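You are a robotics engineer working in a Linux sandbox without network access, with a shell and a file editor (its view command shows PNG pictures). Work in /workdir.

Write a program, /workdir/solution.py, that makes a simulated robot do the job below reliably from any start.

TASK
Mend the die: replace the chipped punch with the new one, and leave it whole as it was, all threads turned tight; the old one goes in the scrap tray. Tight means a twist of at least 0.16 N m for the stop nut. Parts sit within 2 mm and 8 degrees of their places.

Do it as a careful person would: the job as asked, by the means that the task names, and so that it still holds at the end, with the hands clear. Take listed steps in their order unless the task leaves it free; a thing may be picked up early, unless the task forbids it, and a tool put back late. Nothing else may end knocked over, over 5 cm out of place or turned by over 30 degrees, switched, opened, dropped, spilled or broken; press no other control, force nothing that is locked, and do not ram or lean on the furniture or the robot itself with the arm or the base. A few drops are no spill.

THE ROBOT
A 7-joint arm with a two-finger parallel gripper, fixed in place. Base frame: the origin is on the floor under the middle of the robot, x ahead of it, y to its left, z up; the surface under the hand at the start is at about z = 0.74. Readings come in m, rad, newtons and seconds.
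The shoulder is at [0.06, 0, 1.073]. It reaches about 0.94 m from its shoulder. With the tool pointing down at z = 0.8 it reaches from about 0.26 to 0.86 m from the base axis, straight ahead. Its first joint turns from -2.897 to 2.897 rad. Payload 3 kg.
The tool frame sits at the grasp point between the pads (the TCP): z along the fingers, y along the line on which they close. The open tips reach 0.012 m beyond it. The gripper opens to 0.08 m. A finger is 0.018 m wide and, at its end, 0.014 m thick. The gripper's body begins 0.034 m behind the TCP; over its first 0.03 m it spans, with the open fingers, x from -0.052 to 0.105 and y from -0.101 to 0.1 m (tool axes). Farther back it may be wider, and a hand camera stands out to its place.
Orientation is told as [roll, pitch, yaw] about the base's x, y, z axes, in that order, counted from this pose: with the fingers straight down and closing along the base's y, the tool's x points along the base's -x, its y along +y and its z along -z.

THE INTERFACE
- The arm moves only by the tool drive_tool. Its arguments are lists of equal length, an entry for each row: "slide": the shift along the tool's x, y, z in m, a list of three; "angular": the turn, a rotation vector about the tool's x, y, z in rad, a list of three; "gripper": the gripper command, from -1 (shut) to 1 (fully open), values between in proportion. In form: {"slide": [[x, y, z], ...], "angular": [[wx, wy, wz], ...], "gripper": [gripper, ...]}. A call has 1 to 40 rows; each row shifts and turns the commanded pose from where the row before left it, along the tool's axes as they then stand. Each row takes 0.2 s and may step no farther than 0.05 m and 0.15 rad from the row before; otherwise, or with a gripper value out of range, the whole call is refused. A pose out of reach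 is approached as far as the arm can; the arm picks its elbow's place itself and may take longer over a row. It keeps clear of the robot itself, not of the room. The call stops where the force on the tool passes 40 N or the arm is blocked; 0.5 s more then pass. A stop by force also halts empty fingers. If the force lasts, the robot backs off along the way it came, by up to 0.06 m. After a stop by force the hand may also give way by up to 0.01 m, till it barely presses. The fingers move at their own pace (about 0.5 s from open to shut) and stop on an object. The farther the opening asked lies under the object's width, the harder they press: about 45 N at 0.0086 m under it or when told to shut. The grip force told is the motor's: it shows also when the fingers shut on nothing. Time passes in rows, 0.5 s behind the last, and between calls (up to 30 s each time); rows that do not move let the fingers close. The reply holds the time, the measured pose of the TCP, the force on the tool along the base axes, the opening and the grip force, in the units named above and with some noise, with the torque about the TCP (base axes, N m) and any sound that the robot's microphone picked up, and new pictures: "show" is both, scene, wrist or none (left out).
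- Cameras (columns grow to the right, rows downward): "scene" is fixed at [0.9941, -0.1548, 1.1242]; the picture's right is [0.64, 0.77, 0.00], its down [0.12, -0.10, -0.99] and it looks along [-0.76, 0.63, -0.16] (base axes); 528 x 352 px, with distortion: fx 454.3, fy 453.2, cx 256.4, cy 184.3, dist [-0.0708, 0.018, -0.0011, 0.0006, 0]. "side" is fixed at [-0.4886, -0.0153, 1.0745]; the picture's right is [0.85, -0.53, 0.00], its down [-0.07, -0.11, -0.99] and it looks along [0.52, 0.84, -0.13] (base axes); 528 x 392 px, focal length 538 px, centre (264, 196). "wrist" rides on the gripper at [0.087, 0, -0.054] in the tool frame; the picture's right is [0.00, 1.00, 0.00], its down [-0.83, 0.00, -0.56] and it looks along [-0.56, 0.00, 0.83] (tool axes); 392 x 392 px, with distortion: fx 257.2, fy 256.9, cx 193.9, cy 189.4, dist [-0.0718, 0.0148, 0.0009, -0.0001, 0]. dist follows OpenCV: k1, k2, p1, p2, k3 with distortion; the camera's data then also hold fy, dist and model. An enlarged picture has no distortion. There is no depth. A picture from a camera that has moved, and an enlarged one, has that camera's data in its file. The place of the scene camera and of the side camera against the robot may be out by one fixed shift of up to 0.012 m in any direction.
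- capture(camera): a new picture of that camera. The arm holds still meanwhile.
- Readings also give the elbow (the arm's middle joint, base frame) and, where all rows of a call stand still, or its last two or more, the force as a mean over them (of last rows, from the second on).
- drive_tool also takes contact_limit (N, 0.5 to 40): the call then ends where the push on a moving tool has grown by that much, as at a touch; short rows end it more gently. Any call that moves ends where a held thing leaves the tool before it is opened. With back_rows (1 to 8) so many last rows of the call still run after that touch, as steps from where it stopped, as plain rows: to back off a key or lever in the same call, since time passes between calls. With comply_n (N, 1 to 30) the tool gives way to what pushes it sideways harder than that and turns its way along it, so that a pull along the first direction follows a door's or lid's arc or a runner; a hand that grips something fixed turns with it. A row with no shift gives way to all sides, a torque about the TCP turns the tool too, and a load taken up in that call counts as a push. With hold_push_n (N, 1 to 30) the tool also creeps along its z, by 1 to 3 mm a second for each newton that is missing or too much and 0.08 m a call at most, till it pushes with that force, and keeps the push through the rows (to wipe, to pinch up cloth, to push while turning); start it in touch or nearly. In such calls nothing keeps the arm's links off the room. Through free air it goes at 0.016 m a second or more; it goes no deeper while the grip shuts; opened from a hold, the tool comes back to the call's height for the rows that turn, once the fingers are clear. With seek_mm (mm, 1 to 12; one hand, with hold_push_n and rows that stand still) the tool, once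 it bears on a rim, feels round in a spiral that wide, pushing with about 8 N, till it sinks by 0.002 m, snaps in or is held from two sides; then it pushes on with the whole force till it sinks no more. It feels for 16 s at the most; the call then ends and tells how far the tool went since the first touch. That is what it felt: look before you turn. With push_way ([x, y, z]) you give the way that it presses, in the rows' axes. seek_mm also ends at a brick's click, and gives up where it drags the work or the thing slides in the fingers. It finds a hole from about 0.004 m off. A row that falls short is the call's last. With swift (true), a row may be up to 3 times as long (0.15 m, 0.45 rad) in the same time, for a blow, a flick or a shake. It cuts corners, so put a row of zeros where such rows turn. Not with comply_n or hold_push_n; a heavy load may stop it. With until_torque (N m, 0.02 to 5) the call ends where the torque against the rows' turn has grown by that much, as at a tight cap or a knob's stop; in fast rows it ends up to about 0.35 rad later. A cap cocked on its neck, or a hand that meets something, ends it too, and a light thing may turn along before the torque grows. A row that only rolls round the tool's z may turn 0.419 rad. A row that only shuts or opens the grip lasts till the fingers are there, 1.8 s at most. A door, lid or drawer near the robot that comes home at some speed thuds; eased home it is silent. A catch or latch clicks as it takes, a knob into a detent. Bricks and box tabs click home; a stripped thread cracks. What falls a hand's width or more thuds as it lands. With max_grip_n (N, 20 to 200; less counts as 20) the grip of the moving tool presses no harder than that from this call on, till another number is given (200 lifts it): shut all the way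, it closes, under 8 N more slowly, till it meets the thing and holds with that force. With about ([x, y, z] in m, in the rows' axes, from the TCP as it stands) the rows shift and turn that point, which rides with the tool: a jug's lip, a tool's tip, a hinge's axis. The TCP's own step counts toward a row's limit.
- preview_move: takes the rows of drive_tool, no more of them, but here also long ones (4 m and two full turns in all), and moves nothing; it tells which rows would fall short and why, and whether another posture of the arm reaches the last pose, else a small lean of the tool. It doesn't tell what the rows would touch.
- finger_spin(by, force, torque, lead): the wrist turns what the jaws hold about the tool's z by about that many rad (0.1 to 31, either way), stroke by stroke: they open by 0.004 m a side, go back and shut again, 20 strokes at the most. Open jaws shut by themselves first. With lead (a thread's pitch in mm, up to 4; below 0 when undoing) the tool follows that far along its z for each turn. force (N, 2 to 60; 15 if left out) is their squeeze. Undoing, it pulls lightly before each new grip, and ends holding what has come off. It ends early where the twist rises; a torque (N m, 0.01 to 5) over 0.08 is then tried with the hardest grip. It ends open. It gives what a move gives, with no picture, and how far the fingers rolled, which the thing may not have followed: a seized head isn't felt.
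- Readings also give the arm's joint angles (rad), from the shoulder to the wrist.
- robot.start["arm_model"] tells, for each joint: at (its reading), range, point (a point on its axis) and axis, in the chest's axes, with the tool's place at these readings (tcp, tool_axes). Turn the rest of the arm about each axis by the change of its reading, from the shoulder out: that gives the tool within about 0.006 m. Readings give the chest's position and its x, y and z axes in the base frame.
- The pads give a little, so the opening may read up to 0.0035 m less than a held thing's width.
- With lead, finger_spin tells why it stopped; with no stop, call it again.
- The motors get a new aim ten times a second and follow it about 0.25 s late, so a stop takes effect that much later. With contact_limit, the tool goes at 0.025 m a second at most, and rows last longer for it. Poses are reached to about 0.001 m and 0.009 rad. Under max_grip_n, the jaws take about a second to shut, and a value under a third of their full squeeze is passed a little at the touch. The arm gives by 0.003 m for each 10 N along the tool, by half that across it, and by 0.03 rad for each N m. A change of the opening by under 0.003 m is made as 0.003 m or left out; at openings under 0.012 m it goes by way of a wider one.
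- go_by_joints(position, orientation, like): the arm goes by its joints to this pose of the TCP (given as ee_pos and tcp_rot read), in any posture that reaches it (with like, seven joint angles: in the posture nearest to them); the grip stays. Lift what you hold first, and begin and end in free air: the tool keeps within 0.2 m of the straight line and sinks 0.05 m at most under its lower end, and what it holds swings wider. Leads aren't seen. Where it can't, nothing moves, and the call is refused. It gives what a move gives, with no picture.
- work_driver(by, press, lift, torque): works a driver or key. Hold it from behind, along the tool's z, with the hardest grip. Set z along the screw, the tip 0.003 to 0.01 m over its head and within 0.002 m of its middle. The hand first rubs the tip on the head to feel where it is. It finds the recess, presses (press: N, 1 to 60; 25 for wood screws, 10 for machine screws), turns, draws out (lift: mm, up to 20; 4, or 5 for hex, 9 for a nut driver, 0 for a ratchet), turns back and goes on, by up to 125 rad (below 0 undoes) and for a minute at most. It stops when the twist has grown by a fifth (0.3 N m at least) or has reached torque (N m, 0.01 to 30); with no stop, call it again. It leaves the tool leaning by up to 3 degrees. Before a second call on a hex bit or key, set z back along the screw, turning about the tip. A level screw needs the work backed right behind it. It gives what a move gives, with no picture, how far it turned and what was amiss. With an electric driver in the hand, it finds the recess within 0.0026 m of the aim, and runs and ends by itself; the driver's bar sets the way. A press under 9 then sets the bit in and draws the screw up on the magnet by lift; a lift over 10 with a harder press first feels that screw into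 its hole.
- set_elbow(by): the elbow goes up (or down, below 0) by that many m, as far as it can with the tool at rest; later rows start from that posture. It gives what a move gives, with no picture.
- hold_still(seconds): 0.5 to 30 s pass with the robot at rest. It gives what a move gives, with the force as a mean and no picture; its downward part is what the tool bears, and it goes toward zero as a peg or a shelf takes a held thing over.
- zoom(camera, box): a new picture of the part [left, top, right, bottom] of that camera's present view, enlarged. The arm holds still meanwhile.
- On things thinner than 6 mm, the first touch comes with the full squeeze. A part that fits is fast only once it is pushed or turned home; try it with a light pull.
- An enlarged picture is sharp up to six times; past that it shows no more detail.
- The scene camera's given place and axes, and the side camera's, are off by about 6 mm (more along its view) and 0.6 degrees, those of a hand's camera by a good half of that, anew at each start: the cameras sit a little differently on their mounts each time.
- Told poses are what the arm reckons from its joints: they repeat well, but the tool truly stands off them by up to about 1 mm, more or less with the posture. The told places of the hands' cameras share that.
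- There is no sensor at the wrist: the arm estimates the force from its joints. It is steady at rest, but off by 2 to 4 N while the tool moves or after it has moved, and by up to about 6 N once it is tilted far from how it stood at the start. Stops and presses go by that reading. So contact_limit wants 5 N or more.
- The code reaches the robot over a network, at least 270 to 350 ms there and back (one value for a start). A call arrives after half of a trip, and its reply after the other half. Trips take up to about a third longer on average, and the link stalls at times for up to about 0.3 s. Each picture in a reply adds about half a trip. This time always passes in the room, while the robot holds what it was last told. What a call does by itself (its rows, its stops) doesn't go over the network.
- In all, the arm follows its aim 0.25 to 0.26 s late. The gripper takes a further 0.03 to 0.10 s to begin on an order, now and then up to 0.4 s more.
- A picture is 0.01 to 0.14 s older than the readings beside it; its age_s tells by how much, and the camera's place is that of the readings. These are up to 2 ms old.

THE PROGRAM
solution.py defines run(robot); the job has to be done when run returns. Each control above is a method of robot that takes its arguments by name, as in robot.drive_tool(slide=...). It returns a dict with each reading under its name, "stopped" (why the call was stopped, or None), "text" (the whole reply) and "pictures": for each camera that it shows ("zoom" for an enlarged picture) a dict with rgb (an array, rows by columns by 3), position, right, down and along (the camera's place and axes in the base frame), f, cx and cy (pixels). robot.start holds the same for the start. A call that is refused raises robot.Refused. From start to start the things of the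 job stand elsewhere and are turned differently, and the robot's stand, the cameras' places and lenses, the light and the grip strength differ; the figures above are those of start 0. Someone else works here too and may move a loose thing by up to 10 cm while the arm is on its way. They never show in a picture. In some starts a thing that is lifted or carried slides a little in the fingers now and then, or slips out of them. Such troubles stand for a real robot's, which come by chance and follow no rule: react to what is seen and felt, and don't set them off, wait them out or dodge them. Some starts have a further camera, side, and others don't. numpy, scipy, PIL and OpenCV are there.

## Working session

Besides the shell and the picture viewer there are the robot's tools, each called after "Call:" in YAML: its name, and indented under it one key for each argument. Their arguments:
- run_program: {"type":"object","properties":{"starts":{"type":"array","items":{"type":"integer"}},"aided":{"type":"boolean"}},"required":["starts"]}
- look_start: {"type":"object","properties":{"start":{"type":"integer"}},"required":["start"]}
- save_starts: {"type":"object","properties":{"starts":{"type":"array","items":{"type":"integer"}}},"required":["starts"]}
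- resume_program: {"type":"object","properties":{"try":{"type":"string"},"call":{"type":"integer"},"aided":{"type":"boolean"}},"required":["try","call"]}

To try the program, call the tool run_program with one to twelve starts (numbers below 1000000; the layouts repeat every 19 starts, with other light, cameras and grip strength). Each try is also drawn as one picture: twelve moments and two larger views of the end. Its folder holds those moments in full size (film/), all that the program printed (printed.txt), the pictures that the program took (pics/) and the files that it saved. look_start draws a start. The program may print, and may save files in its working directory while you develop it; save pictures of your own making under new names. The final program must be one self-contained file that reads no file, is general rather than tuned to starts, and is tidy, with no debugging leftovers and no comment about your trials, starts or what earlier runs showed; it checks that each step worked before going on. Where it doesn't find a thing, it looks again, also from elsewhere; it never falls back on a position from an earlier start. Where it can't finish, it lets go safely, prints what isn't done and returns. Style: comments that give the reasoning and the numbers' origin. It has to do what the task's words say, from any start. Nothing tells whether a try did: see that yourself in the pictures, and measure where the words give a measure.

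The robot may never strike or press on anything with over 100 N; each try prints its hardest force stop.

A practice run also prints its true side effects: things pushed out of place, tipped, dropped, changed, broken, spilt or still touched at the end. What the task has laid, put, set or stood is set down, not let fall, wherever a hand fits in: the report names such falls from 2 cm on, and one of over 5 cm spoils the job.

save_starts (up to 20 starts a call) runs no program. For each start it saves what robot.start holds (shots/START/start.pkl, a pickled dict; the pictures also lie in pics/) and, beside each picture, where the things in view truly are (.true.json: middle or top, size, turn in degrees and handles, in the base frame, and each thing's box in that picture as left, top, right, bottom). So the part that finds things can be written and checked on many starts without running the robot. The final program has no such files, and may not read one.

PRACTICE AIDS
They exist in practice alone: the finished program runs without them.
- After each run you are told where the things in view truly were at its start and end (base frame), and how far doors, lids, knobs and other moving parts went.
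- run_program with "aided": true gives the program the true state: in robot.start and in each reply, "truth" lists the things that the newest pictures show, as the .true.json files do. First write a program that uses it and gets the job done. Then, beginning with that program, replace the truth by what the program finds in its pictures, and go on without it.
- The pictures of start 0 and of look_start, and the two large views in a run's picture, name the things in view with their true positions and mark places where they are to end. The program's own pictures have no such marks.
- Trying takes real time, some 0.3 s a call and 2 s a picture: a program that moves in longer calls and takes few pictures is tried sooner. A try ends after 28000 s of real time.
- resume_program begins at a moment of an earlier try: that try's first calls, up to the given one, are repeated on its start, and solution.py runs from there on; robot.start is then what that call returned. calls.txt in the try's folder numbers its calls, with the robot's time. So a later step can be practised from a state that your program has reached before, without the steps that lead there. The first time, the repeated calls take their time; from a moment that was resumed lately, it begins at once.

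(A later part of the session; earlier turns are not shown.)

```bash
cd /workdir && cat src/c_vision.py src/d_find.py
```

```text
# ---------------------------------------------------------------- fitting shapes to pictures

class View:
    """A picture without distortion, its camera's pose, and the things known to block its sight."""

    def __init__(self, picture, mount=None, blockers=(), grey=None):
        rgb = np.ascontiguousarray(picture["rgb"], np.uint8)
        self.f, self.centre = picture["f"], np.array([picture["cx"], picture["cy"]])
        if picture.get("dist") is not None:
            K = np.array([[self.f, 0, self.centre[0]], [0, self.f, self.centre[1]], [0, 0, 1]])
            lens = K.copy()
            lens[1, 1] = picture.get("fy", self.f)
            rgb = cv2.undistort(rgb, lens, np.array(picture["dist"], float), None, K)
        axes = np.column_stack([picture["right"], picture["down"], picture["along"]])
        self.told = Pose(picture["position"], Rotation.from_matrix(axes).as_matrix())
        self.camera = self.told * mount if mount else self.told
        self.blockers = list(blockers)
        self.rgb = rgb
        self.size = np.array(rgb.shape[1::-1])
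        # On a log scale an edge is as strong in shade as in light; the offset keeps grain in
        # the blacks from counting as edges.
        self.log = np.log(rgb.astype(np.float32) + 25)
        self._slopes = {}
        # The table fills most of a whole picture, so its median takes out the colour cast.
        self.grey = np.median(rgb.reshape(-1, 3), axis=0) if grey is None else grey
        self.hsv = cv2.cvtColor(np.float32(cv2.GaussianBlur(rgb, (0, 0), 0.7) / self.grey), cv2.COLOR_RGB2HSV)

    def project(self, points):
        q = self.camera.inverse()(points)
        return self.centre + self.f * q[..., :2] / np.maximum(q[..., 2:], 1e-3)

    def inside(self, pixels, margin=3):
        return ((pixels >= margin) & (pixels <= self.size - 1 - margin)).all(-1)

    def on_plane(self, pixels, z):
        """Where the rays through these pixels meet the level z."""
        pixels = np.atleast_2d(pixels)
        rays = np.c_[(pixels - self.centre) / self.f, np.ones(len(pixels))] @ self.camera.R.T
        return self.camera.t + rays * ((z - self.camera.t[2]) / np.minimum(rays[:, 2], -1e-3))[:, None]

    def scale(self, point):
        """Pixels per metre at that point."""
        return self.f / max(self.camera.inverse()(point)[2], 0.02)

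    def blocked(self, points):
        hidden = np.zeros(len(points), bool)
        for shape, pose in self.blockers:
            back = pose.inverse()
            hidden |= shape.hides(back(points), back(self.camera.t), skin=-0.7 * MM)
        return hidden

    def coloured(self, colour):
        return cv2.inRange(self.hsv, *np.array(colour, np.float32).T.copy()) > 0

    def at(self, image, points):
        """The image's values where these points appear; 0 outside the picture."""
        pixels = self.project(points)
        u, v = np.moveaxis(pixels.round().clip(0, self.size - 1).astype(int), -1, 0)
        return image[v, u] * self.inside(pixels, 0)

    def covered(self, things, margin=0):
        """The pixels that these (shape, pose) pairs fill, and so many more around them."""
        mask = np.zeros(self.rgb.shape[:2], np.uint8)
        for shape, pose in things:
            for corners in shape.corners():
                pixels = self.project(pose(corners)).clip(-2e4, 2e4)
                cv2.fillConvexPoly(mask, cv2.convexHull(pixels.round().astype(np.int32)), 1)
        return cv2.dilate(mask, np.ones((2 * margin + 1,) * 2, np.uint8)) > 0

    def slopes(self, blur):
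        """The x and y gradients of the three colours, scaled so that a step reads as its height."""
        if blur not in self._slopes:
            soft = cv2.GaussianBlur(self.log, (0, 0), blur)
            gain = np.sqrt(2 * np.pi * (blur ** 2 + 1)) / 8
            self._slopes[blur] = [cv2.Sobel(soft, -1, *d, scale=gain) for d in ((1, 0), (0, 1))]
        return self._slopes[blur]

    def contrast(self, pixels, normals, blur):
        """Edge strength across and along the given normals, at rows of pixels."""
        where = pixels.astype(np.float32)
        gx, gy = (np.concatenate([cv2.remap(g, where[i:i + 30000], None, cv2.INTER_LINEAR)
                                  for i in range(0, len(where), 30000)]) for g in self.slopes(blur))
        nx, ny = normals[..., :1].astype(np.float32), normals[..., 1:].astype(np.float32)
        return (np.sqrt(((gx * nx + gy * ny) ** 2).mean(-1)),
                np.sqrt(((gy * nx - gx * ny) ** 2).mean(-1)))

    def outline(self, shape, pose, clip=True):
        """The shape's edge points in sight: local points, pixels and normals in the picture."""
        points, tangents = shape.edges(pose.inverse()(self.camera.t))
        pixels = self.project(pose(points))
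        along = self.project(pose(points + 1e-4 * tangents)) - pixels
        normals = along[:, ::-1] * [1, -1] / (np.linalg.norm(along, axis=1, keepdims=True) + 1e-12)
        keep = self.inside(pixels) & ~self.blocked(pose(points)) if clip else slice(None)
        return points[keep], pixels[keep], normals[keep]


FAINT = 0.035  # an edge of this log contrast stands clear of the grain and the table's smudges


def edge_worth(across, along):
    """0 to 1: is there an edge that runs the expected way? Strong clutter gains nothing."""
    return across ** 2 / (across ** 2 + 6 * along ** 2 + FAINT ** 2)


def agreement(views, shape, pose):
    """Mean worth of the picture's edges where the shape should show some, to within a pixel."""
    worth = []
    for view in views:
        _, pixels, normals = view.outline(shape, pose)
        if len(pixels):
            spots = pixels[:, None] + np.array([-1, 0, 1])[None, :, None] * normals[:, None]
            worth.append(edge_worth(*view.contrast(spots, normals[:, None], 1.0)).max(1))
    worth = np.concatenate(worth) if worth else np.zeros(0)
    return float(worth.sum() / max(len(worth), 40))


def sweep(views, shape, pose, shifts, blur=1.5, most=80):
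    """Edge agreement of the shape at each of many small shifts."""
    total, count = np.zeros(len(shifts)), np.zeros(len(shifts))
    for view in views:
        points, _, normals = view.outline(shape, pose, clip=False)
        pick = np.linspace(0, len(points) - 1, min(most, len(points))).astype(int)
        world = pose(points[pick])[None] + shifts[:, None]
        pixels = view.project(world)
        seen = view.inside(pixels)
        if view.blockers:
            seen &= ~view.blocked(world.reshape(-1, 3)).reshape(seen.shape)
        total += (edge_worth(*view.contrast(pixels, normals[pick][None], blur)) * seen).sum(1)
        count += seen.sum(1)
    return total / np.maximum(count, most / 2)


def grid(*reaches, step):
    """Shifts on a lattice out to the given reach along x, y and z."""
    axes = [np.arange(-round(r / step), round(r / step) + 1) * step for r in reaches]
    return np.stack(np.meshgrid(*axes, indexing="ij"), -1).reshape(-1, 3)


def refine(views, shape, pose, slack, reach=2 * MM):
    """Pull the shape's edges onto the picture's. slack: how far (m, rad) each of the six
    freedoms may be expected to be off, 0 for one that is known."""
    slack = np.array(slack, float)
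    free = np.flatnonzero(slack)
    x = np.zeros(6)
    for shrink in (1, 1, 0.6, 0.6, 0.35, 0.35, 0.2, 0.2):
        now = pose.nudged(x)
        rows, wants, weights = [], [], []
        for view in views:
            points, pixels, normals = view.outline(shape, now)
            if len(points) < 8:
                continue
            span = max(2.0, reach * shrink * view.scale(now.t))
            offsets = np.arange(-np.ceil(span) - 1, np.ceil(span) + 1.1, 0.5)
            across, along = view.contrast(pixels[:, None] + offsets[None, :, None] * normals[:, None],
                                          normals[:, None], 1.0)
            a, b, c = across[:, :-2], across[:, 1:-1], across[:, 2:]
            worth = edge_worth(across, along)[:, 1:-1] * ((b >= a) & (b > c))
            best = (worth * b ** 0.3 * np.exp(-(offsets[1:-1] / span) ** 2)).argmax(1)
            i = np.arange(len(points))
            a, b, c = a[i, best], b[i, best], c[i, best]
            want = offsets[1:-1][best] + (0.25 * (a - c) / np.minimum(a - 2 * b + c, -1e-9)).clip(-0.5, 0.5)
            rows.append(np.column_stack([
                ((view.project(pose.nudged(x + 1e-5 * np.eye(6)[k])(points)) - pixels) * normals).sum(1) / 1e-5
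                for k in free]))
            wants.append(want)
            weights.append(worth[i, best] ** 2 / (1 + (want / (0.4 * span)) ** 2) ** 2)
        if not rows:
            break
        J, want, w = np.vstack(rows), np.concatenate(wants), np.concatenate(weights)
        # Neighbouring points err alike, so each counts as if it were 2 px uncertain.
        prior = (2 / slack[free]) ** 2
        x[free] += np.linalg.solve(J.T @ (w[:, None] * J) + np.diag(prior), J.T @ (w * want) - prior * x[free])
    return pose.nudged(x)


def fit(views, shape, guesses, reach, slack):
    """The best pose near any of the guesses, and its agreement with the pictures.
    reach: how far to search along x, y and z."""
    scale = views[0].scale(guesses[0].t)
    step = max(1.5 / scale, max(reach) / (8 if min(reach) else 14))
    shifts = grid(*reach, step=step)
    starts = []
    for guess in guesses:
        scores = sweep(views, shape, guess, shifts, max(1.0, round(0.5 * step * scale)))
        starts.append((scores.max(), guess.shifted(shifts[scores.argmax()])))
    results = []
    for _, pose in sorted(starts, key=lambda start: -start[0])[:6]:
        pose = refine(views, shape, refine(views, shape, pose, slack, 1.5 * step + MM), slack, MM)
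        results.append((pose, agreement(views, shape, pose)))
    return max(results, key=lambda result: result[1])


# ---------------------------------------------------------------- finding things
# Ranges of hue (degrees), saturation and brightness, with the table's grey as white of 1.

BRASS = ((28, 55), (0.33, 1), (0.6, 9))
GREEN = ((115, 205), (0.1, 1), (0, 1.05))
BLUE = ((200, 250), (0.3, 1), (0, 1.3))
ORANGE = ((5, 28), (0.58, 1), (0.6, 9))
WOOD = ((24, 42), (0.28, 0.62), (0.7, 9))
RUST = ((5, 33), (0.35, 1), (0, 9))
WHITE = ((0, 360), (0, 0.22), (1.28, 9))
BLACK = ((0, 360), (0, 1), (0, 0.5))
VIVID = ((0, 360), (0.33, 1), (0.3, 9))


def blobs(mask, least=1):
    """The pixels of each connected patch, the largest first."""
    count, labels, stats, _ = cv2.connectedComponentsWithStats(mask.astype(np.uint8))
    order = sorted(range(1, count), key=lambda i: -stats[i, cv2.CC_STAT_AREA])
    return [np.argwhere(labels == i)[:, ::-1] for i in order if stats[i, cv2.CC_STAT_AREA] >= least]


def facing_robot(pose):
    """The die is the same from both sides: take the pose whose y points away from the robot."""
    away = pose.R[:2, 1] @ (pose.t - SHOULDER)[:2] > 0
    return pose if away else pose * Pose(R=turn_z(np.pi))


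def spot_die(view):
    """Rough poses of the die with their scores: two brass nuts, a post's span apart, over blue
    springs and a green base. The card's drawings of it are too small and have white round them."""
    brass, green, blue, white = (cv2.dilate(view.coloured(c).astype(np.uint8), np.ones((3, 3), np.uint8))
                                 for c in (BRASS, GREEN, BLUE, WHITE))
    nuts = np.array([(x, 0, 109) for x in (-POST, POST)]) * MM
    between = np.array([(x, 0, 104) for x in (-24, 24)]) * MM
    base = np.array(list(product((-84, -64, -32, 0, 32, 64, 84), (-33, 33), (14,)))) * MM
    springs = np.array(list(product((-POST, POST), (-9, 9), (28, 40)))) * MM
    around = np.array(list(product((-115, 0, 115), (-60, 60), (0,)))) * MM
    found = []
    for patch in blobs(view.coloured(BRASS), 4)[:60]:
        nut = view.on_plane(patch.mean(0), TABLE + nuts[0, 2])[0]
        if 0.3 < norm((nut - SHOULDER)[:2]) < 1.0:
            poses = [Pose(at_height(nut, TABLE), turn_z(a)) * Pose([POST * MM, 0, 0]) for a in circle(60)]

            def share(mask, probes):
                return view.at(mask, np.array([pose(probes) for pose in poses])).mean(1)

            score = (share(brass, nuts) ** 2 * (share(green, base) + 0.5 * share(blue, springs))
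                     * (1 - share(brass, between)) * (1 - share(white, around)))
            # Neighbouring headings score alike; smoothing finds the middle of the run.
            best = (score + np.roll(score, 1) + np.roll(score, -1)).argmax()
            found.append((score[best], facing_robot(poses[best])))
    return sorted((guess for guess in found if guess[0] > 0.1), key=lambda guess: -guess[0])


def calibrate(cameras, seen):
    """The hand camera's error on its mount and the die's true pose, from the camera's told poses
    and where the die seemed to be from each. Only one mount makes all the sightings agree."""
    start = Pose(at_height(seen[0].t, TABLE), turn_z(seen[0].heading))
    top = [0, 0, 0.1]  # the fit is surest where the edges crowd, at the top plate

    def unpack(x):
        return Pose().nudged(x[:6]), start.nudged(np.r_[x[6:9], 0, 0, x[9]])

    def misfit(x):
        mount, die = unpack(x)
        # Each term is divided by its usual size: the mount's as told, a sighting's as measured.
        terms = [x[:3] / (4 * MM), x[3:6] / 0.007, [x[8] / (2 * MM)]]
        for camera, pose in zip(cameras, seen):
            pose = camera * mount * camera.inverse() * pose
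            terms += [(pose(top) - die(top)) / (0.4 * MM), turn_vector(pose.R @ die.R.T) / 0.004]
        return np.concatenate(terms)

    return unpack(least_squares(misfit, np.zeros(10), x_scale=MM, loss="soft_l1", f_scale=2).x)


def spot_card(view, die, hidden):
    """Shape and pose of the instruction card, an obstacle behind the die. Its foot is the nearest
    long, straight step from grey to white; its drawings show shorter ones farther back."""
    xs, ys = np.arange(-0.45, 0.45, 0.004), np.arange(0.05, 0.35, 0.002)
    lattice = np.stack(np.meshgrid(xs, ys, [0], indexing="ij"), -1)[:, :, 0]
    lines = []
    for angle in np.arange(-0.5, 0.51, 0.01):
        frame = die * Pose(R=turn_z(angle))
        light, seen = view.at(view.log.min(-1), frame(lattice)), view.at(~hidden, frame(lattice))
        step = (light[:, 2:] - light[:, :-2] > 0.12) & seen[:, 2:] & seen[:, :-2]
        lines += [(step[:, i].sum(), ys[i], frame, np.flatnonzero(step[:, i]), seen[:, i]) for i in range(len(ys) - 2)]
    longest = max(line[0] for line in lines)
    if longest < 25:
        return None
    nearest = min(line[1] for line in lines if line[0] > 0.7 * longest)
    _, y, frame, hits, seen = max((line for line in lines if line[1] < nearest + 0.015), key=lambda line: line[0])
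    # It may go on wherever the table is not seen to be bare. It leans back by 30 degrees.
    bare = np.flatnonzero(np.convolve(seen & ~np.isin(np.arange(len(xs)), hits), np.ones(5), "same") == 5)
    middle = np.median(hits)
    left, right = xs[max(bare[bare < middle], default=0)], xs[min(bare[bare > middle], default=-1)]
    return Shape().block((left / MM, 0, 0), (right / MM, 200, 330)), frame * Pose([0, y, 0], turn([-0.47, 0, 0]))


def spot_block(view, shape, colour, level, hidden):
    """A tray or block of this colour that stands on the table, or None."""
    size = np.ptp(shape.points, axis=0)
    area = size[0] * size[1] * view.scale(view.on_plane(view.size / 2, level)[0]) ** 2
    for patch in blobs(view.coloured(colour) & ~hidden, 0.35 * area)[:4]:
        if len(patch) < 2.5 * area:
            middle = at_height(view.on_plane(patch, level + 0.7 * size[2]).mean(0), level)
            guesses = [Pose(middle, turn_z(a / 2)) for a in circle(30)]
            pose, score = fit([view], shape, guesses, (0.025, 0.025, 0), (0.01, 0.01, 0, 0, 0, 0.1))
            if score > 0.6 and view.at(~hidden, pose(shape.points)).mean() > 0.8:
                return pose
    return None


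def blurred(image, size):
    return cv2.GaussianBlur(np.float32(image), (0, 0), size)


def peaks(density, size, floor):
    """The pixels of its highest points, well apart for things of that size; the best first."""
    found = []
    _, peak, _, pixel = cv2.minMaxLoc(density)
    while peak > floor:
        found.append(pixel)
        cv2.circle(density, pixel, int(3 * size), 0, -1)
        _, peak, _, pixel = cv2.minMaxLoc(density)
    return found


def outlined(view, hidden, size):
    """For each pixel, the share of its surroundings that is the outline of a small thing.
    Smudges and shadows are soft: they show more on a coarse scale than on a fine one. The
    table's edge is crisp, but it runs all one way, and what runs one way is taken off."""
    gx, gy = view.slopes(1.2)
    fine, coarse = (np.sqrt((x ** 2 + y ** 2).mean(-1)) for x, y in ((gx, gy), view.slopes(3.5)))
    crisp = (fine - 0.4 * coarse - np.median(fine)).clip(0)
    worth = crisp ** 2 / (crisp ** 2 + FAINT ** 2) * ~hidden
    way = worth * ((gx + 1j * gy) ** 2).mean(-1) / (fine ** 2 + 1e-9)  # the angle, doubled
    return blurred(worth, size) - np.hypot(blurred(way.real, size), blurred(way.imag, size))


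def resting(shape, middle, level, tilt=0.0, heading=0.0):
    """The shape's pose when it rests on that level, tipped so far about its y, around that point."""
    R = turn_z(heading) @ turn([0, tilt, 0])
    points = shape.points @ R.T
    low, high = points.min(0), points.max(0)
    return Pose(at_height(middle - (low + high) / 2, level - low[2]), R)


def levelled(pose, scatter):
    """A tilt within the fit's scatter means that the thing stands flat."""
    return Pose(pose.t, turn_z(pose.heading)) if pose.tilt < scatter else pose
```

```bash
cd /workdir && cat src/e_arm.py src/f_bench.py
```

```text
# ---------------------------------------------------------------- the arm and its camera

FINGERS_DOWN = np.diag([-1.0, 1.0, -1.0])
TRAVEL = 0.925  # the longest part hangs 37 mm under the TCP and then clears the die by 24 mm


class Trouble(Exception):
    """A step did not go as planned; it may be tried again after a new look."""


def pointing_down(heading, lean=0.0):
    """Tool axes. With the heading along the arm, the camera is on the robot's side; a positive
    lean swings the fingers toward the camera's side."""
    return turn_z(heading) @ FINGERS_DOWN @ turn([0, lean, 0])


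def in_reach(tool):
    """From the arm model: the wrist lies 0.207 m behind the TCP and 0.088 m aside, and the arm
    stretches to 0.719 m. The last joint's range bounds the heading."""
    axis = tool.R[:, 2]
    wrist = tool.t - 0.207 * axis - SHOULDER
    stretch = np.hypot(norm(np.cross(wrist, axis)) - 0.088, wrist @ axis)
    return 0.25 < stretch < 0.711 and abs(wrap(tool.heading - azimuth(tool.t) - 0.8)) < 2.45


class Arm:
    """Moves between absolute poses. Rows go on from the pose last commanded, so that is tracked."""

    def __init__(self, robot):
        self.robot = robot
        self.opening = robot.start["grip_width"]
        self.held = self.hold = None  # the part in the fingers, and its pose in the tool frame
        self.read(robot.start)

    def read(self, reply):
        self.reply, self.width = reply, reply["grip_width"]
        turned = Rotation.from_euler("xyz", reply["tcp_rot"]).as_matrix()
        self.pose = self.aim = Pose(reply["ee_pos"], turned @ FINGERS_DOWN)

    def path(self, goal, step, turn_step):
        """Poses on the straight way, turning in the direction that the last joint has room for."""
        start = self.aim
        spin = wrap(goal.heading - start.heading)
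        last = self.reply["joint angles"][6] + wrap(azimuth(goal.t) - azimuth(start.t)) - spin
        spin += 2 * np.pi * round((last + 0.785) / (2 * np.pi))  # -0.785 is the middle of its range
        swing = turn_vector(start.R.T @ turn_z(-spin) @ goal.R)
        n = int(max(norm(goal.t - start.t) / step, (abs(spin) + norm(swing)) / turn_step)) + 1
        return [Pose(start.t + s * (goal.t - start.t), turn_z(s * spin) @ start.R @ turn(s * swing))
                for s in np.arange(n + 1) / n]

    def rows(self, poses):
        steps = [a.inverse() * b for a, b in zip(poses, poses[1:])]
        return {"slide": [step.t.tolist() for step in steps],
                "angular": [turn_vector(step.R).tolist() for step in steps],
                "gripper": [float(np.clip(self.opening / 0.04 - 1, -1, 1))] * len(steps)}

    def can_go(self, goal):
        return "would fall short" not in self.robot.preview_move(**self.rows(self.path(goal, 0.1, 0.3)))

    def gets_to(self, goal):
        """Is the straight way there open, if need be after taking the plain posture?"""
        if self.can_go(goal):
            return True
        self.unwind(azimuth(goal.t))
        return self.can_go(goal)

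    def drive(self, poses, **options):
        """Returns why the move stopped, or None."""
        for i in range(0, len(poses) - 1, 40):
            self.read(self.robot.drive_tool(**self.rows(poses[i:i + 41]), **options))
            if self.reply["stopped"]:
                return self.reply["stopped"]
            aim = poses[min(i + 40, len(poses) - 1)]
            off = np.r_[self.pose.t - aim.t, turn_vector(self.pose.R @ aim.R.T)]
            if norm(off[:3]) > 6 * MM or norm(off[3:]) > 0.06:
                raise Trouble("the arm fell short of its aim")
            # Most of what is left is friction in the joints, which differs with every move.
            # Correcting a third of it each time removes only what persists.
            self.aim = aim.nudged(off / 3)
        return None

    def go(self, goal, step=0.03, turn_step=0.13):
        stop = self.drive(self.path(goal, step, turn_step) + [goal])
        if stop:
            raise Trouble(stop)

    def rise(self, z, step=0.025):
        if self.aim.t[2] < z - 2 * MM:
            self.go(Pose(at_height(self.aim.t, z), self.aim.R), step)

    def travel(self, goal, down=True):
        """Up, across above everything on the table, and down."""
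        self.rise(TRAVEL)
        over = Pose(at_height(goal.t, max(goal.t[2], TRAVEL)), goal.R)
        if not self.gets_to(over):
            raise Trouble("the arm can't get there")
        self.go(over)
        if down and goal.t[2] < TRAVEL:
            self.go(goal, 0.02)

    def lower(self, goal, step=2 * MM, limit=6):
        """Go slowly, till a touch. The force reading wanders by 4 N, so 6 N is the lightest."""
        stop = self.drive(self.path(goal, step, 0.05) + [goal], contact_limit=limit)
        if stop and "force" not in stop:
            raise Trouble(stop)
        return bool(stop)

    def grip(self, opening, force=200):
        self.opening = opening
        self.drive([self.aim] * 3, max_grip_n=force)

    def unwind(self, bearing):
        """Take the plain posture toward that bearing: from it, a straight way neither stretches
        the arm nor winds a joint to its end. For a wide swing the arm first folds upright, so as
        not to sweep the stand's mast. Radius and height are those of these joint angles."""
        folded = (0.063, 1.524, (-0.75, 0, 1.3, 0, 2.59, 0))
        plain = (0.496, 1.146, (-0.2, 0, 2.1, 0, 1.24, 0))
        self.rise(TRAVEL)
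        here = azimuth(self.pose.t)
        if self.aim.t[2] < TRAVEL + 0.06:  # a move by joints may sag by 0.05 m
            self.go(self.aim.shifted(turn_z(here) @ [-0.04, 0, 0.06]))
        way = [(here, folded), (bearing, folded)] if abs(bearing - here) > 1.2 else []
        for angle, (radius, z, joints) in way + [(bearing, plain)]:
            angle = float(np.clip(angle, -2.8, 2.8))
            place = at_height(SHOULDER + radius * turn_z(angle)[:, 0], z)
            with suppress(self.robot.Refused):
                self.read(self.robot.go_by_joints(position=place.tolist(), orientation=[0, 0, angle],
                                                  like=[angle, *joints]))


class Eye:
    """The hand camera."""

    def __init__(self, robot, arm):
        self.robot, self.arm = robot, arm
        self.lens = View(robot.start["pictures"]["wrist"])
        self.told = arm.pose.inverse() * self.lens.told
        self.mount, self.grey = Pose(), None

    def look(self, point=None, radius=0.0, blockers=()):
        """An enlarged picture of that point's surroundings, or else the whole picture."""
        size, box = self.lens.size, [0, 0, *self.lens.size]
        if point is not None:
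            q = (self.arm.pose * self.told * self.mount).inverse()(point)
            half = np.clip(radius * self.lens.f / max(q[2], 0.02), size[0] / 12, size[0] / 2)
            middle = np.clip(self.lens.centre + self.lens.f * q[:2] / max(q[2], 0.02), half, size - half)
            box = [*(middle - half), *(middle + half)]
        picture = self.robot.zoom(camera="wrist", box=[int(v) for v in box])["pictures"]["zoom"]
        fingers = (jaws(round(self.arm.width / MM)), self.arm.pose)
        view = View(picture, self.mount, [fingers, *blockers], None if point is None else self.grey)
        self.grey = view.grey
        return view

    def stance(self, point, distance, heading, slant):
        """The tool pose from which the camera looks at the point, so far off the vertical."""
        sight = self.told.R[:, 2]
        R = pointing_down(heading, np.arccos(sight[2]) - slant)
        return Pose(point - R @ (self.told.t + distance * sight), R)


# ---------------------------------------------------------------- the bench: what is where

HOVER = 0.045 * UP  # from here the camera sees a part whole, just ahead of the fingertips
LANDED = 12 * MM  # the parts' middles are 6 to 18 mm above what they rest on
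# A part's edges agree with a picture by 0.7 to 0.9 where it is, and mostly under 0.45 elsewhere.
# Bare steel mirrors the table, so a third of its outline may not show.
SURE, FOUND, LIKELY = 0.72, 0.6, 0.48


class Unfinished(Exception):
    """The job can't be carried on."""


class Part:
    """A loose part. The pads take it across `width`, at the height `grip` on its axis, with that
    point `depth` beyond the TCP. `home` is its place on the die (x, z); all of these are in mm.
    Bare steel has no colour that would tell it from the table."""

    def __init__(self, name, shape, colour, home, width, grip, depth):
        self.name, self.shape, self.colour = name, shape, colour
        self.home = Pose([home[0] * MM, 0, home[1] * MM])
        self.width, self.grip, self.depth = width * MM, grip * MM, depth * MM
        self.opening = self.width + 12 * MM
        self.round = shape is not PLATE
        self.turns = [Pose(R=turn_z(a)) for a in circle(24 if self.round else 1)]  # that leave it the same
        # On its side a punch rests on its head and its tip: 5 mm of difference over 22 mm.
        self.lying = np.arctan2(22, 5) if shape is PUNCH else np.pi / 2
        self.middle = (shape.points.min(0) + shape.points.max(0)) / 2
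        self.radius = float(np.linalg.norm(shape.points - self.middle, axis=1).max())
        self.pose = None  # None while it is held or lost

    def hold(self, lean, depth, spin, aside):
        """The part's pose in the tool frame, for a hand that leans so far from its axis."""
        R = pointing_down(spin, lean).T
        return Pose([aside, 0, depth] - R @ [0, 0, self.grip], R)

    def apart(self, a, b):
        """Distance and angle between two poses of the part."""
        off = a.inverse() * b
        askew = 0 if self.round else abs(off.heading)
        return np.array([norm(off(self.middle) - self.middle), max(off.tilt, askew)])

    def near(self, pose, gap, angle):
        return self.pose is not None and all(self.apart(pose, self.pose) < (gap, angle))


class Bench:
    """Finds the things on the table and keeps track of them."""

    def __init__(self, robot, arm, eye):
        self.robot, self.arm, self.eye = robot, arm, eye
        self.die = self.card = self.tray = self.stand = None
        # Each depth leaves the fingertips, 12 mm beyond the TCP, 1.5 to 3 mm above what is below.
        self.nuts = [Part("left nut", NUT, BRASS, (-POST, 101), 28, 8, 5.5),
                     Part("right nut", NUT, BRASS, (POST, 101), 28, 8, 5.5)]
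        self.plate = Part("shank plate", PLATE, BLACK, (0, 90), 20, 24, 1)
        self.pad = Part("backing pad", PAD, ORANGE, (0, 78), 34, 6, 8)
        self.old = Part("chipped punch", PUNCH, RUST, (0, 46), 26, 29, 8)
        self.new = Part("new punch", PUNCH, None, (0, 46), 26, 29, 8)
        self.parts = [*self.nuts, self.plate, self.pad, self.old, self.new]

    def seat(self, part):
        return self.die * part.home

    def scrapped(self, part):
        """Is the part's middle within the tray's walls?"""
        return all(np.abs(self.tray.inverse()(part.pose(part.middle))) < (0.052, 0.042, 0.03))

    def things(self, but=None):
        """Shape and pose of all that is known to be on the table."""
        pairs = [(FRAME, self.die), self.card or (None, None), (TRAY, self.tray), (STAND, self.stand)]
        pairs += [(part.shape, part.pose) for part in self.parts if part is not but]
        return [pair for pair in pairs if pair[1] is not None]

    def load(self):
        """Shape and pose of what is in the fingers, as a list like that of the things."""
        arm = self.arm
        return [(arm.held.shape, arm.pose * arm.hold)] if arm.held else []

    def gap(self, shape, pose, but=None):
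        """The least distance from the shape to anything on the table."""
        gaps = [1.0]
        for other, where in self.things(but):
            relative = where.inverse() * pose
            gaps.append(other.distance(relative(shape.points[::3])).min())
            if len(other.points) and gaps[-1] < 0.05:
                gaps.append(shape.distance(relative.inverse()(other.points[::2])).min())
        return min(gaps)

    def view_from(self, point, distance, stances):
        """Bring the camera to look at the point, from the first of the stances (the side, as a
        heading from the arm's own, and the slant) that the arm can manage. False if there is none."""
        for side, slant in stances:
            tool = self.eye.stance(point, distance, azimuth(point) + side, slant)
            if in_reach(tool) and self.gap(hand(80), tool) > 0.015 and self.arm.gets_to(tool):
                self.arm.rise(TRAVEL)
                if not self.arm.held:
                    self.arm.opening = 0.08  # wide open, the fingers hide the least
                self.arm.travel(tool)
                return True
        return False

    # ---- the die

    def find_die(self):
        for guess in self.die_guesses():
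            self.view_from(guess([0, 0, 0.06]), 0.36, [(0, 0.6), (0, 0.9)])
            for _, rough in spot_die(self.eye.look())[:3]:
                view = self.eye.look(rough([0, 0, 0.06]), 0.14)
                guesses = [rough * Pose(R=turn_z(a)) for a in np.arange(-0.3, 0.31, 0.06)]
                pose, score = fit([view], WHOLE, guesses, (0.02, 0.02, 0), (0.01, 0.01, 0.01, 0.02, 0.02, 0.06))
                if score > 0.65 and self.measure_die(Pose(at_height(pose.t, TABLE), turn_z(pose.heading))):
                    return
        raise Unfinished("the die was not found")

    def die_guesses(self):
        """Where the cameras show it at the start, and then the table's sectors one by one."""
        guesses = [guess for picture in self.robot.start["pictures"].values() for guess in spot_die(View(picture))]
        tried = []
        for _, pose in sorted(guesses, key=lambda guess: -guess[0]):
            if len(tried) < 4 and all(norm(pose.t - place) > 0.1 for place in tried):
                tried.append(pose.t)
                yield pose
        for bearing in (0, 0.55, 1.1, 1.65, -0.55, -1.1, -1.65):
            yield Pose(at_height(SHOULDER + 0.7 * turn_z(bearing)[:, 0], TABLE))

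    def measure_die(self, rough):
        """Close views from all round give the die to a few tenths of a millimetre, and the
        camera's error on its mount with it. The flat view is the one that fixes heights."""
        cameras, seen = [], []
        for stance in ((-1.2, 0.6), (0, 1.0), (0, 0.6), (1.6, 0.6), (3.1, 0.6)):
            if self.view_from(rough([0, 0, 0.1]), 0.17, [stance]):
                view = self.eye.look(rough([0, 0, 0.08]), 0.1)
                pose, score = fit([view], WHOLE, [rough], (0.014, 0.014, 0.01), [0.01] * 3 + [0.03] * 3)
                if score > 0.65:
                    cameras.append(view.camera)
                    seen.append(pose)
        if len(seen) < 3:
            return False
        error, self.die = calibrate(cameras, seen)
        self.eye.mount *= error
        for part in self.parts[:-1]:
            part.pose = self.seat(part)
        return True

    def sight_die(self):
        """The arm's reckoning errs by a millimetre, differently in each posture. Returns the shift
        from the die's known pose to where it appears from the present one."""
        view = self.eye.look(self.die([0, 0, 0.08]), 0.085, self.things()[1:] + self.load())
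        pose, score = fit([view], FRAME, [self.die], (3 * MM, 3 * MM, 0), (2 * MM, 2 * MM, MM, 0.003, 0.003, 0.01))
        if score < FOUND:
            raise Trouble("the die is not seen")
        return pose * self.die.inverse()

    # ---- the loose things

    def survey(self):
        """A whole picture, and the pixels in it that the hand hides. Updates tray and stand."""
        view = self.eye.look(blockers=self.load())
        hidden = view.covered(view.blockers, 5)
        self.card = self.card or spot_card(view, self.die, hidden | view.covered(self.things(), 3))
        behind = hidden | view.covered([self.card] if self.card else [])
        self.tray = spot_block(view, TRAY, ORANGE, self.die.t[2], behind) or self.tray
        self.stand = spot_block(view, STAND, WOOD, self.die.t[2], behind) or self.stand
        return view, hidden

    def surveys(self, centre):
        """Views of the table from the centre outward; what they miss may show from aside. Leaning
        the hand outward (side 3.1) lets the camera look straight down at full reach."""
        shifts = sorted(product((0, 0.25, -0.25, 0.5, -0.5), (0, -0.2)), key=norm)
        looks = [(shift, [(side, 0) for side in (3.1, 2.4, 1.6, 0)]) for shift in shifts]
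        looks[4:4] = [((0, 0), [(side, 0.5)]) for side in (0, 3.1, 1.6, -1.5)]
        for shift, stances in looks:
            if self.view_from(at_height(centre + self.die.R[:, :2] @ shift, self.die.t[2]), 0.38, stances):
                yield self.survey()

    def find_tray(self, centre):
        self.tray = None
        for _ in self.surveys(centre):
            if self.tray:
                return
        raise Unfinished("the scrap tray was not found")

    def landing(self, start, end):
        """Where on the way from start to end a part's middle could be: just above the first
        thing that the way meets."""
        way = np.linspace(start, end, 200)
        hit = np.any([shape.distance(pose.inverse()(way)) == 0 for shape, pose in self.things()], axis=0)
        level = way[hit.argmax() if hit.any() else -1, 2] + LANDED
        return way[np.abs(way[:, 2] - level).argmin()]

    def sightings(self, view, hidden, colour, radius):
        """Places where the view shows something unknown of about that radius: patches of the
        colour or, with none, crisp edges that no known thing explains."""
        level, things = self.die.t[2], self.things()
        size = 0.55 * radius * view.scale(view.on_plane(view.size / 2, level)[0])
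        if colour is None:
            # Tray and stand may be unknown yet, or only partly in the picture.
            vivid = cv2.dilate(np.uint8(view.coloured(VIVID)), np.ones((7, 7), np.uint8)) > 0
            pixels = peaks(outlined(view, hidden | vivid | view.covered(things, 3), size), size, 0.1)
        else:
            if colour is not BLACK:  # it would stand out even on top of the die
                things = [(shape, pose) for shape, pose in things if shape not in (FRAME, PLATE, PUNCH)]
            pixels = peaks(blurred(view.coloured(colour) & ~(hidden | view.covered(things, 3)), size), size, 0.12)
        return [self.landing(view.camera.t, view.on_plane(pixel, level)[0]) for pixel in pixels]

    def search(self, part, centre, below=False):
        """Find a part whose place is not known. One that was just lost is likely right below."""
        part.pose = None
        if below and self.examine(part, self.landing(centre, at_height(centre, self.die.t[2]))):
            return
        for view, hidden in self.surveys(centre):
            if any(self.examine(part, point) for point in self.sightings(view, hidden, part.colour, part.radius)[:4]):
                return
        # The tray's colour masks what lies in it, so it is gone over piece by piece.
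        pieces = product((0, -0.03, 0.03), (-0.018, 0.018), (0.016,)) if self.tray else ()
        if not any(self.examine(part, self.tray(piece)) for piece in pieces):
            raise Unfinished(f"the {part.name} was not found")

    def examine(self, part, point):
        """Is the part about at that point? A close, slanting view tells that and how it lies. A
        tipped or ill-fitting pose may be mimicked by clutter, so two views have to agree on it."""
        around, seen = point + grid(0.02, 0.02, 0, step=0.02), []

        def blocked(stance):
            camera = (self.eye.stance(point, 0.22, azimuth(point) + stance[0], stance[1]) * self.eye.told).t
            return sum(shape.hides(pose.inverse()(around), pose.inverse()(camera)).sum()
                       for shape, pose in self.things())

        stances = [(side, slant) for slant in (0.4, -0.35, 0.75, 0.15) for side in (0, 1.6, 3.1, -1.5, 0.8, 2.4, -0.8)]
        reached = (stance for stance in sorted(stances, key=blocked) if self.view_from(point, 0.22, [stance]))
        for _ in islice(reached, 4):
            pose, score = self.any_pose(part, point)
            if score > LIKELY:
                if score > SURE and pose.tilt < 0.1 or any(all(part.apart(pose, other) < (4 * MM, 0.2)) for other in seen):
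                    part.pose = levelled(pose, 0.1)
                    if not part.near(self.seat(part), 0.03, 0.3):
                        next(self.surveys(pose.t), None)  # to know what stands around it
                    return True
                seen.append(pose)
            elif not seen:
                break
        return False

    def any_pose(self, part, point):
        """The best fit of the part near that point: standing, upside down or on its side; failing
        those, leaning on something. The plate is taken to have kept its way round."""
        view = self.eye.look(point, part.radius + 0.028, self.things())
        headings = self.die.heading + (circle(24) if part.round else wrap(circle(24), np.pi)[:12])
        level = point[2] - LANDED
        best = (None, 0)
        for tilts in ((0,), (np.pi,), (part.lying,), (0.4, 0.9, 2.2, 2.7)) if part.round else ((0,),):
            if best[1] < SURE or len(tilts) == 1:
                guesses = [resting(part.shape, point, level, tilt, heading) for tilt in tilts
                           for heading in (headings[:1] if part.round and tilt in (0, np.pi) else headings)]
                if tilts == (0,) and norm(point - self.seat(part).t) < 0.05:
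                    guesses.append(self.seat(part))
                rise = 2 * MM if level < self.die.t[2] + 2 * MM else 8 * MM  # the table's level is known
                pose, score = fit([view], part.shape, guesses, (0.022, 0.022, 0), (0.005, 0.005, rise, 0.1, 0.1, 0.1))
                if score > best[1] and self.at_rest(part, pose):
                    best = pose, score
        return best

    def at_rest(self, part, pose):
        """Could the part stay so? It has to be steady on the table, or to touch something else."""
        height = pose(part.shape.points)[:, 2].min() - self.die.t[2]
        steady = min(abs(pose.tilt - tilt) for tilt in (0, part.lying, np.pi)) < 0.1
        return height > -5 * MM and (steady and height < 5 * MM or self.gap(part.shape, pose, but=part) < 3 * MM)

    def see(self, part, reach):
        """Take the part's pose anew, if it is within reach of where it was thought to be."""
        view = self.eye.look(part.pose(part.middle), 1.1 * part.radius + reach, self.things(but=part))
        pose, score = fit([view], part.shape, [part.pose], (reach, reach, 0), (0.005, 0.005, 0.002, 0.05, 0.05, 0.1))
        part.pose = levelled(pose, 0.035) if score > (FOUND if part.colour else LIKELY) else None
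        if part.pose is None:
            raise Trouble("it is not where it should be")
```

```bash
cd /workdir && cat src/g_plan.py
```

```text
# ---------------------------------------------------------------- choosing grips

class Planner:
    """Chooses how the hand stands to a part, so that it is in reach and clear of all else."""

    def __init__(self, bench):
        self.bench = bench
        self.shunned = []  # spots on the table that turned out not to be bare

    def stance(self, part, poses, hold, limit=np.inf):
        """(cost, tool pose, part pose): the best way to have the part, held so, at one of the
        poses, which come with their own costs. None if there is none under the limit."""
        bench, options, best = self.bench, [], None
        usual = bench.die.heading + np.pi / 2  # closing along the die, the camera toward the robot
        shape = hand(round(part.opening / MM))
        for (cost, pose), turned in product(poses, part.turns):
            tool = pose * turned * hold.inverse()
            if (tool.R[2, 2] < -0.4 and abs(tool.R[2, 1]) < 0.3
                    and in_reach(tool) and in_reach(Pose(at_height(tool.t, TRAVEL), tool.R))):
                cost += 0.3 * abs(wrap(tool.heading - usual)) + 5 * abs(tool.R[2, 1])
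                options.append((cost, tool, pose * turned))
        for cost, tool, pose in sorted(options, key=lambda option: option[0]):
            if cost >= limit:
                break
            gap = min(tool(shape.points)[:, 2].min() - bench.die.t[2],
                      shape.distance((tool.inverse() * pose)(part.shape.points)).min())
            cost += max(0, 1 - gap / (2 * MM))
            for height in (0, 0.015, 0.03, 0.05, 0.08):  # the hand comes and goes straight up
                if gap > 1.2 * MM:
                    around = bench.gap(shape, tool.shifted(height * UP), but=part)
                    gap = min(gap, around)
                    cost += 0.4 * max(0, 1 - around / (6 * MM))
            if gap > 1.2 * MM and cost < limit:
                best, limit = (cost, tool, pose), cost
        return best

    def grasp(self, part, goals, upright):
        """The tool pose for a grip that also serves to put the part at a goal, or None. Seats in
        the die want an upright hand; elsewhere it may lean. A hand that leans far reaches a flat
        part only with a corner of its pads, 5 mm aside of their middle."""
        leans = [0] if upright else sorted(wrap(circle(90)), key=abs)
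        spins = [0] if part.round else circle(4)
        best, limit = None, np.inf
        for aside, lean, spin, deeper in product((0, 5 * MM, -5 * MM), leans, spins, (0, 3 * MM, 6 * MM)):
            cost = abs(lean) + 0.3 * bool(lean) + (deeper / (5 * MM)) ** 2 + 2 * bool(aside)
            hold = part.hold(lean, part.depth + deeper, spin, aside)
            start = cost < limit and self.stance(part, [(cost, part.pose)], hold, limit)
            end = start and self.stance(part, goals, hold, limit - start[0])
            if end:
                best, limit = start[1], start[0] + end[0]
        return best

    def place(self, part, goals, hold):
        """(tool pose, part pose) at a goal, or None. A part that sits high in the fingers is let
        go a little above it."""
        for lift in np.array([0, 1.5, 3, 5]) * MM:
            best = self.stance(part, [(cost, pose.shifted(lift * UP)) for cost, pose in goals], hold)
            if best:
                return best[1].shifted(-lift * UP), best[2].shifted(-lift * UP)
        return None

    def free_spots(self, part, tilts=(0,)):
        """Poses on the table in front of the die, with room around them for the fingers."""
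        bench, spots = self.bench, []
        for x, y in sorted(product(np.arange(-3, 4) * 0.07, (-0.11, -0.17, -0.23)), key=norm):
            middle = bench.die([x, y, 0])
            if (bench.gap(part.shape, resting(part.shape, middle, middle[2], 0, bench.die.heading), but=part) > 0.032
                    and all(norm((middle - place)[:2]) > part.radius + 0.03 for place in self.shunned)):
                spots.append((norm([x, y]), middle))
        return [(cost + abs(tilt - tilts[0]), resting(part.shape, middle, middle[2], tilt, bench.die.heading + a))
                for cost, middle in spots[:3] for tilt in tilts for a in (circle(8) if tilt else [0])]

    def stopovers(self, part):
        """Ways to set the part down for a new grip, the most helpful first. The hand can tip a
        part by 80 degrees at most. So a disc that is upside down is first stood on its rim, where
        it stays if within 19 degrees, and then tipped till it settles on its underside."""
        tilts = [(0,)]
        if part.shape in (NUT, PAD):
            tilts.append((0.4, 0.7))
        if part.round:
            tilts.append((part.lying, part.lying + 0.12, part.lying + 0.24))
        return [partial(self.free_spots, part, group) for group in tilts]

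    def in_tray(self, part):
        """Poses on the tray's floor. At the end of its reach the arm has to lean, and then the
        part tips a little as it is let go, or is laid down."""
        tray, poses = self.bench.tray, []
        for x, y, tilt in product((0, -0.02, 0.02), (0, -0.012, 0.012), (0, 0.15, part.lying)):
            middle = tray([x, y, 4 * MM])
            for heading in circle(4) if tilt > 1 else [azimuth(middle) + np.pi]:
                poses.append((10 * norm([x, y]) + 4 * min(tilt, 0.3), resting(part.shape, middle, middle[2], tilt, heading)))
        return poses
```

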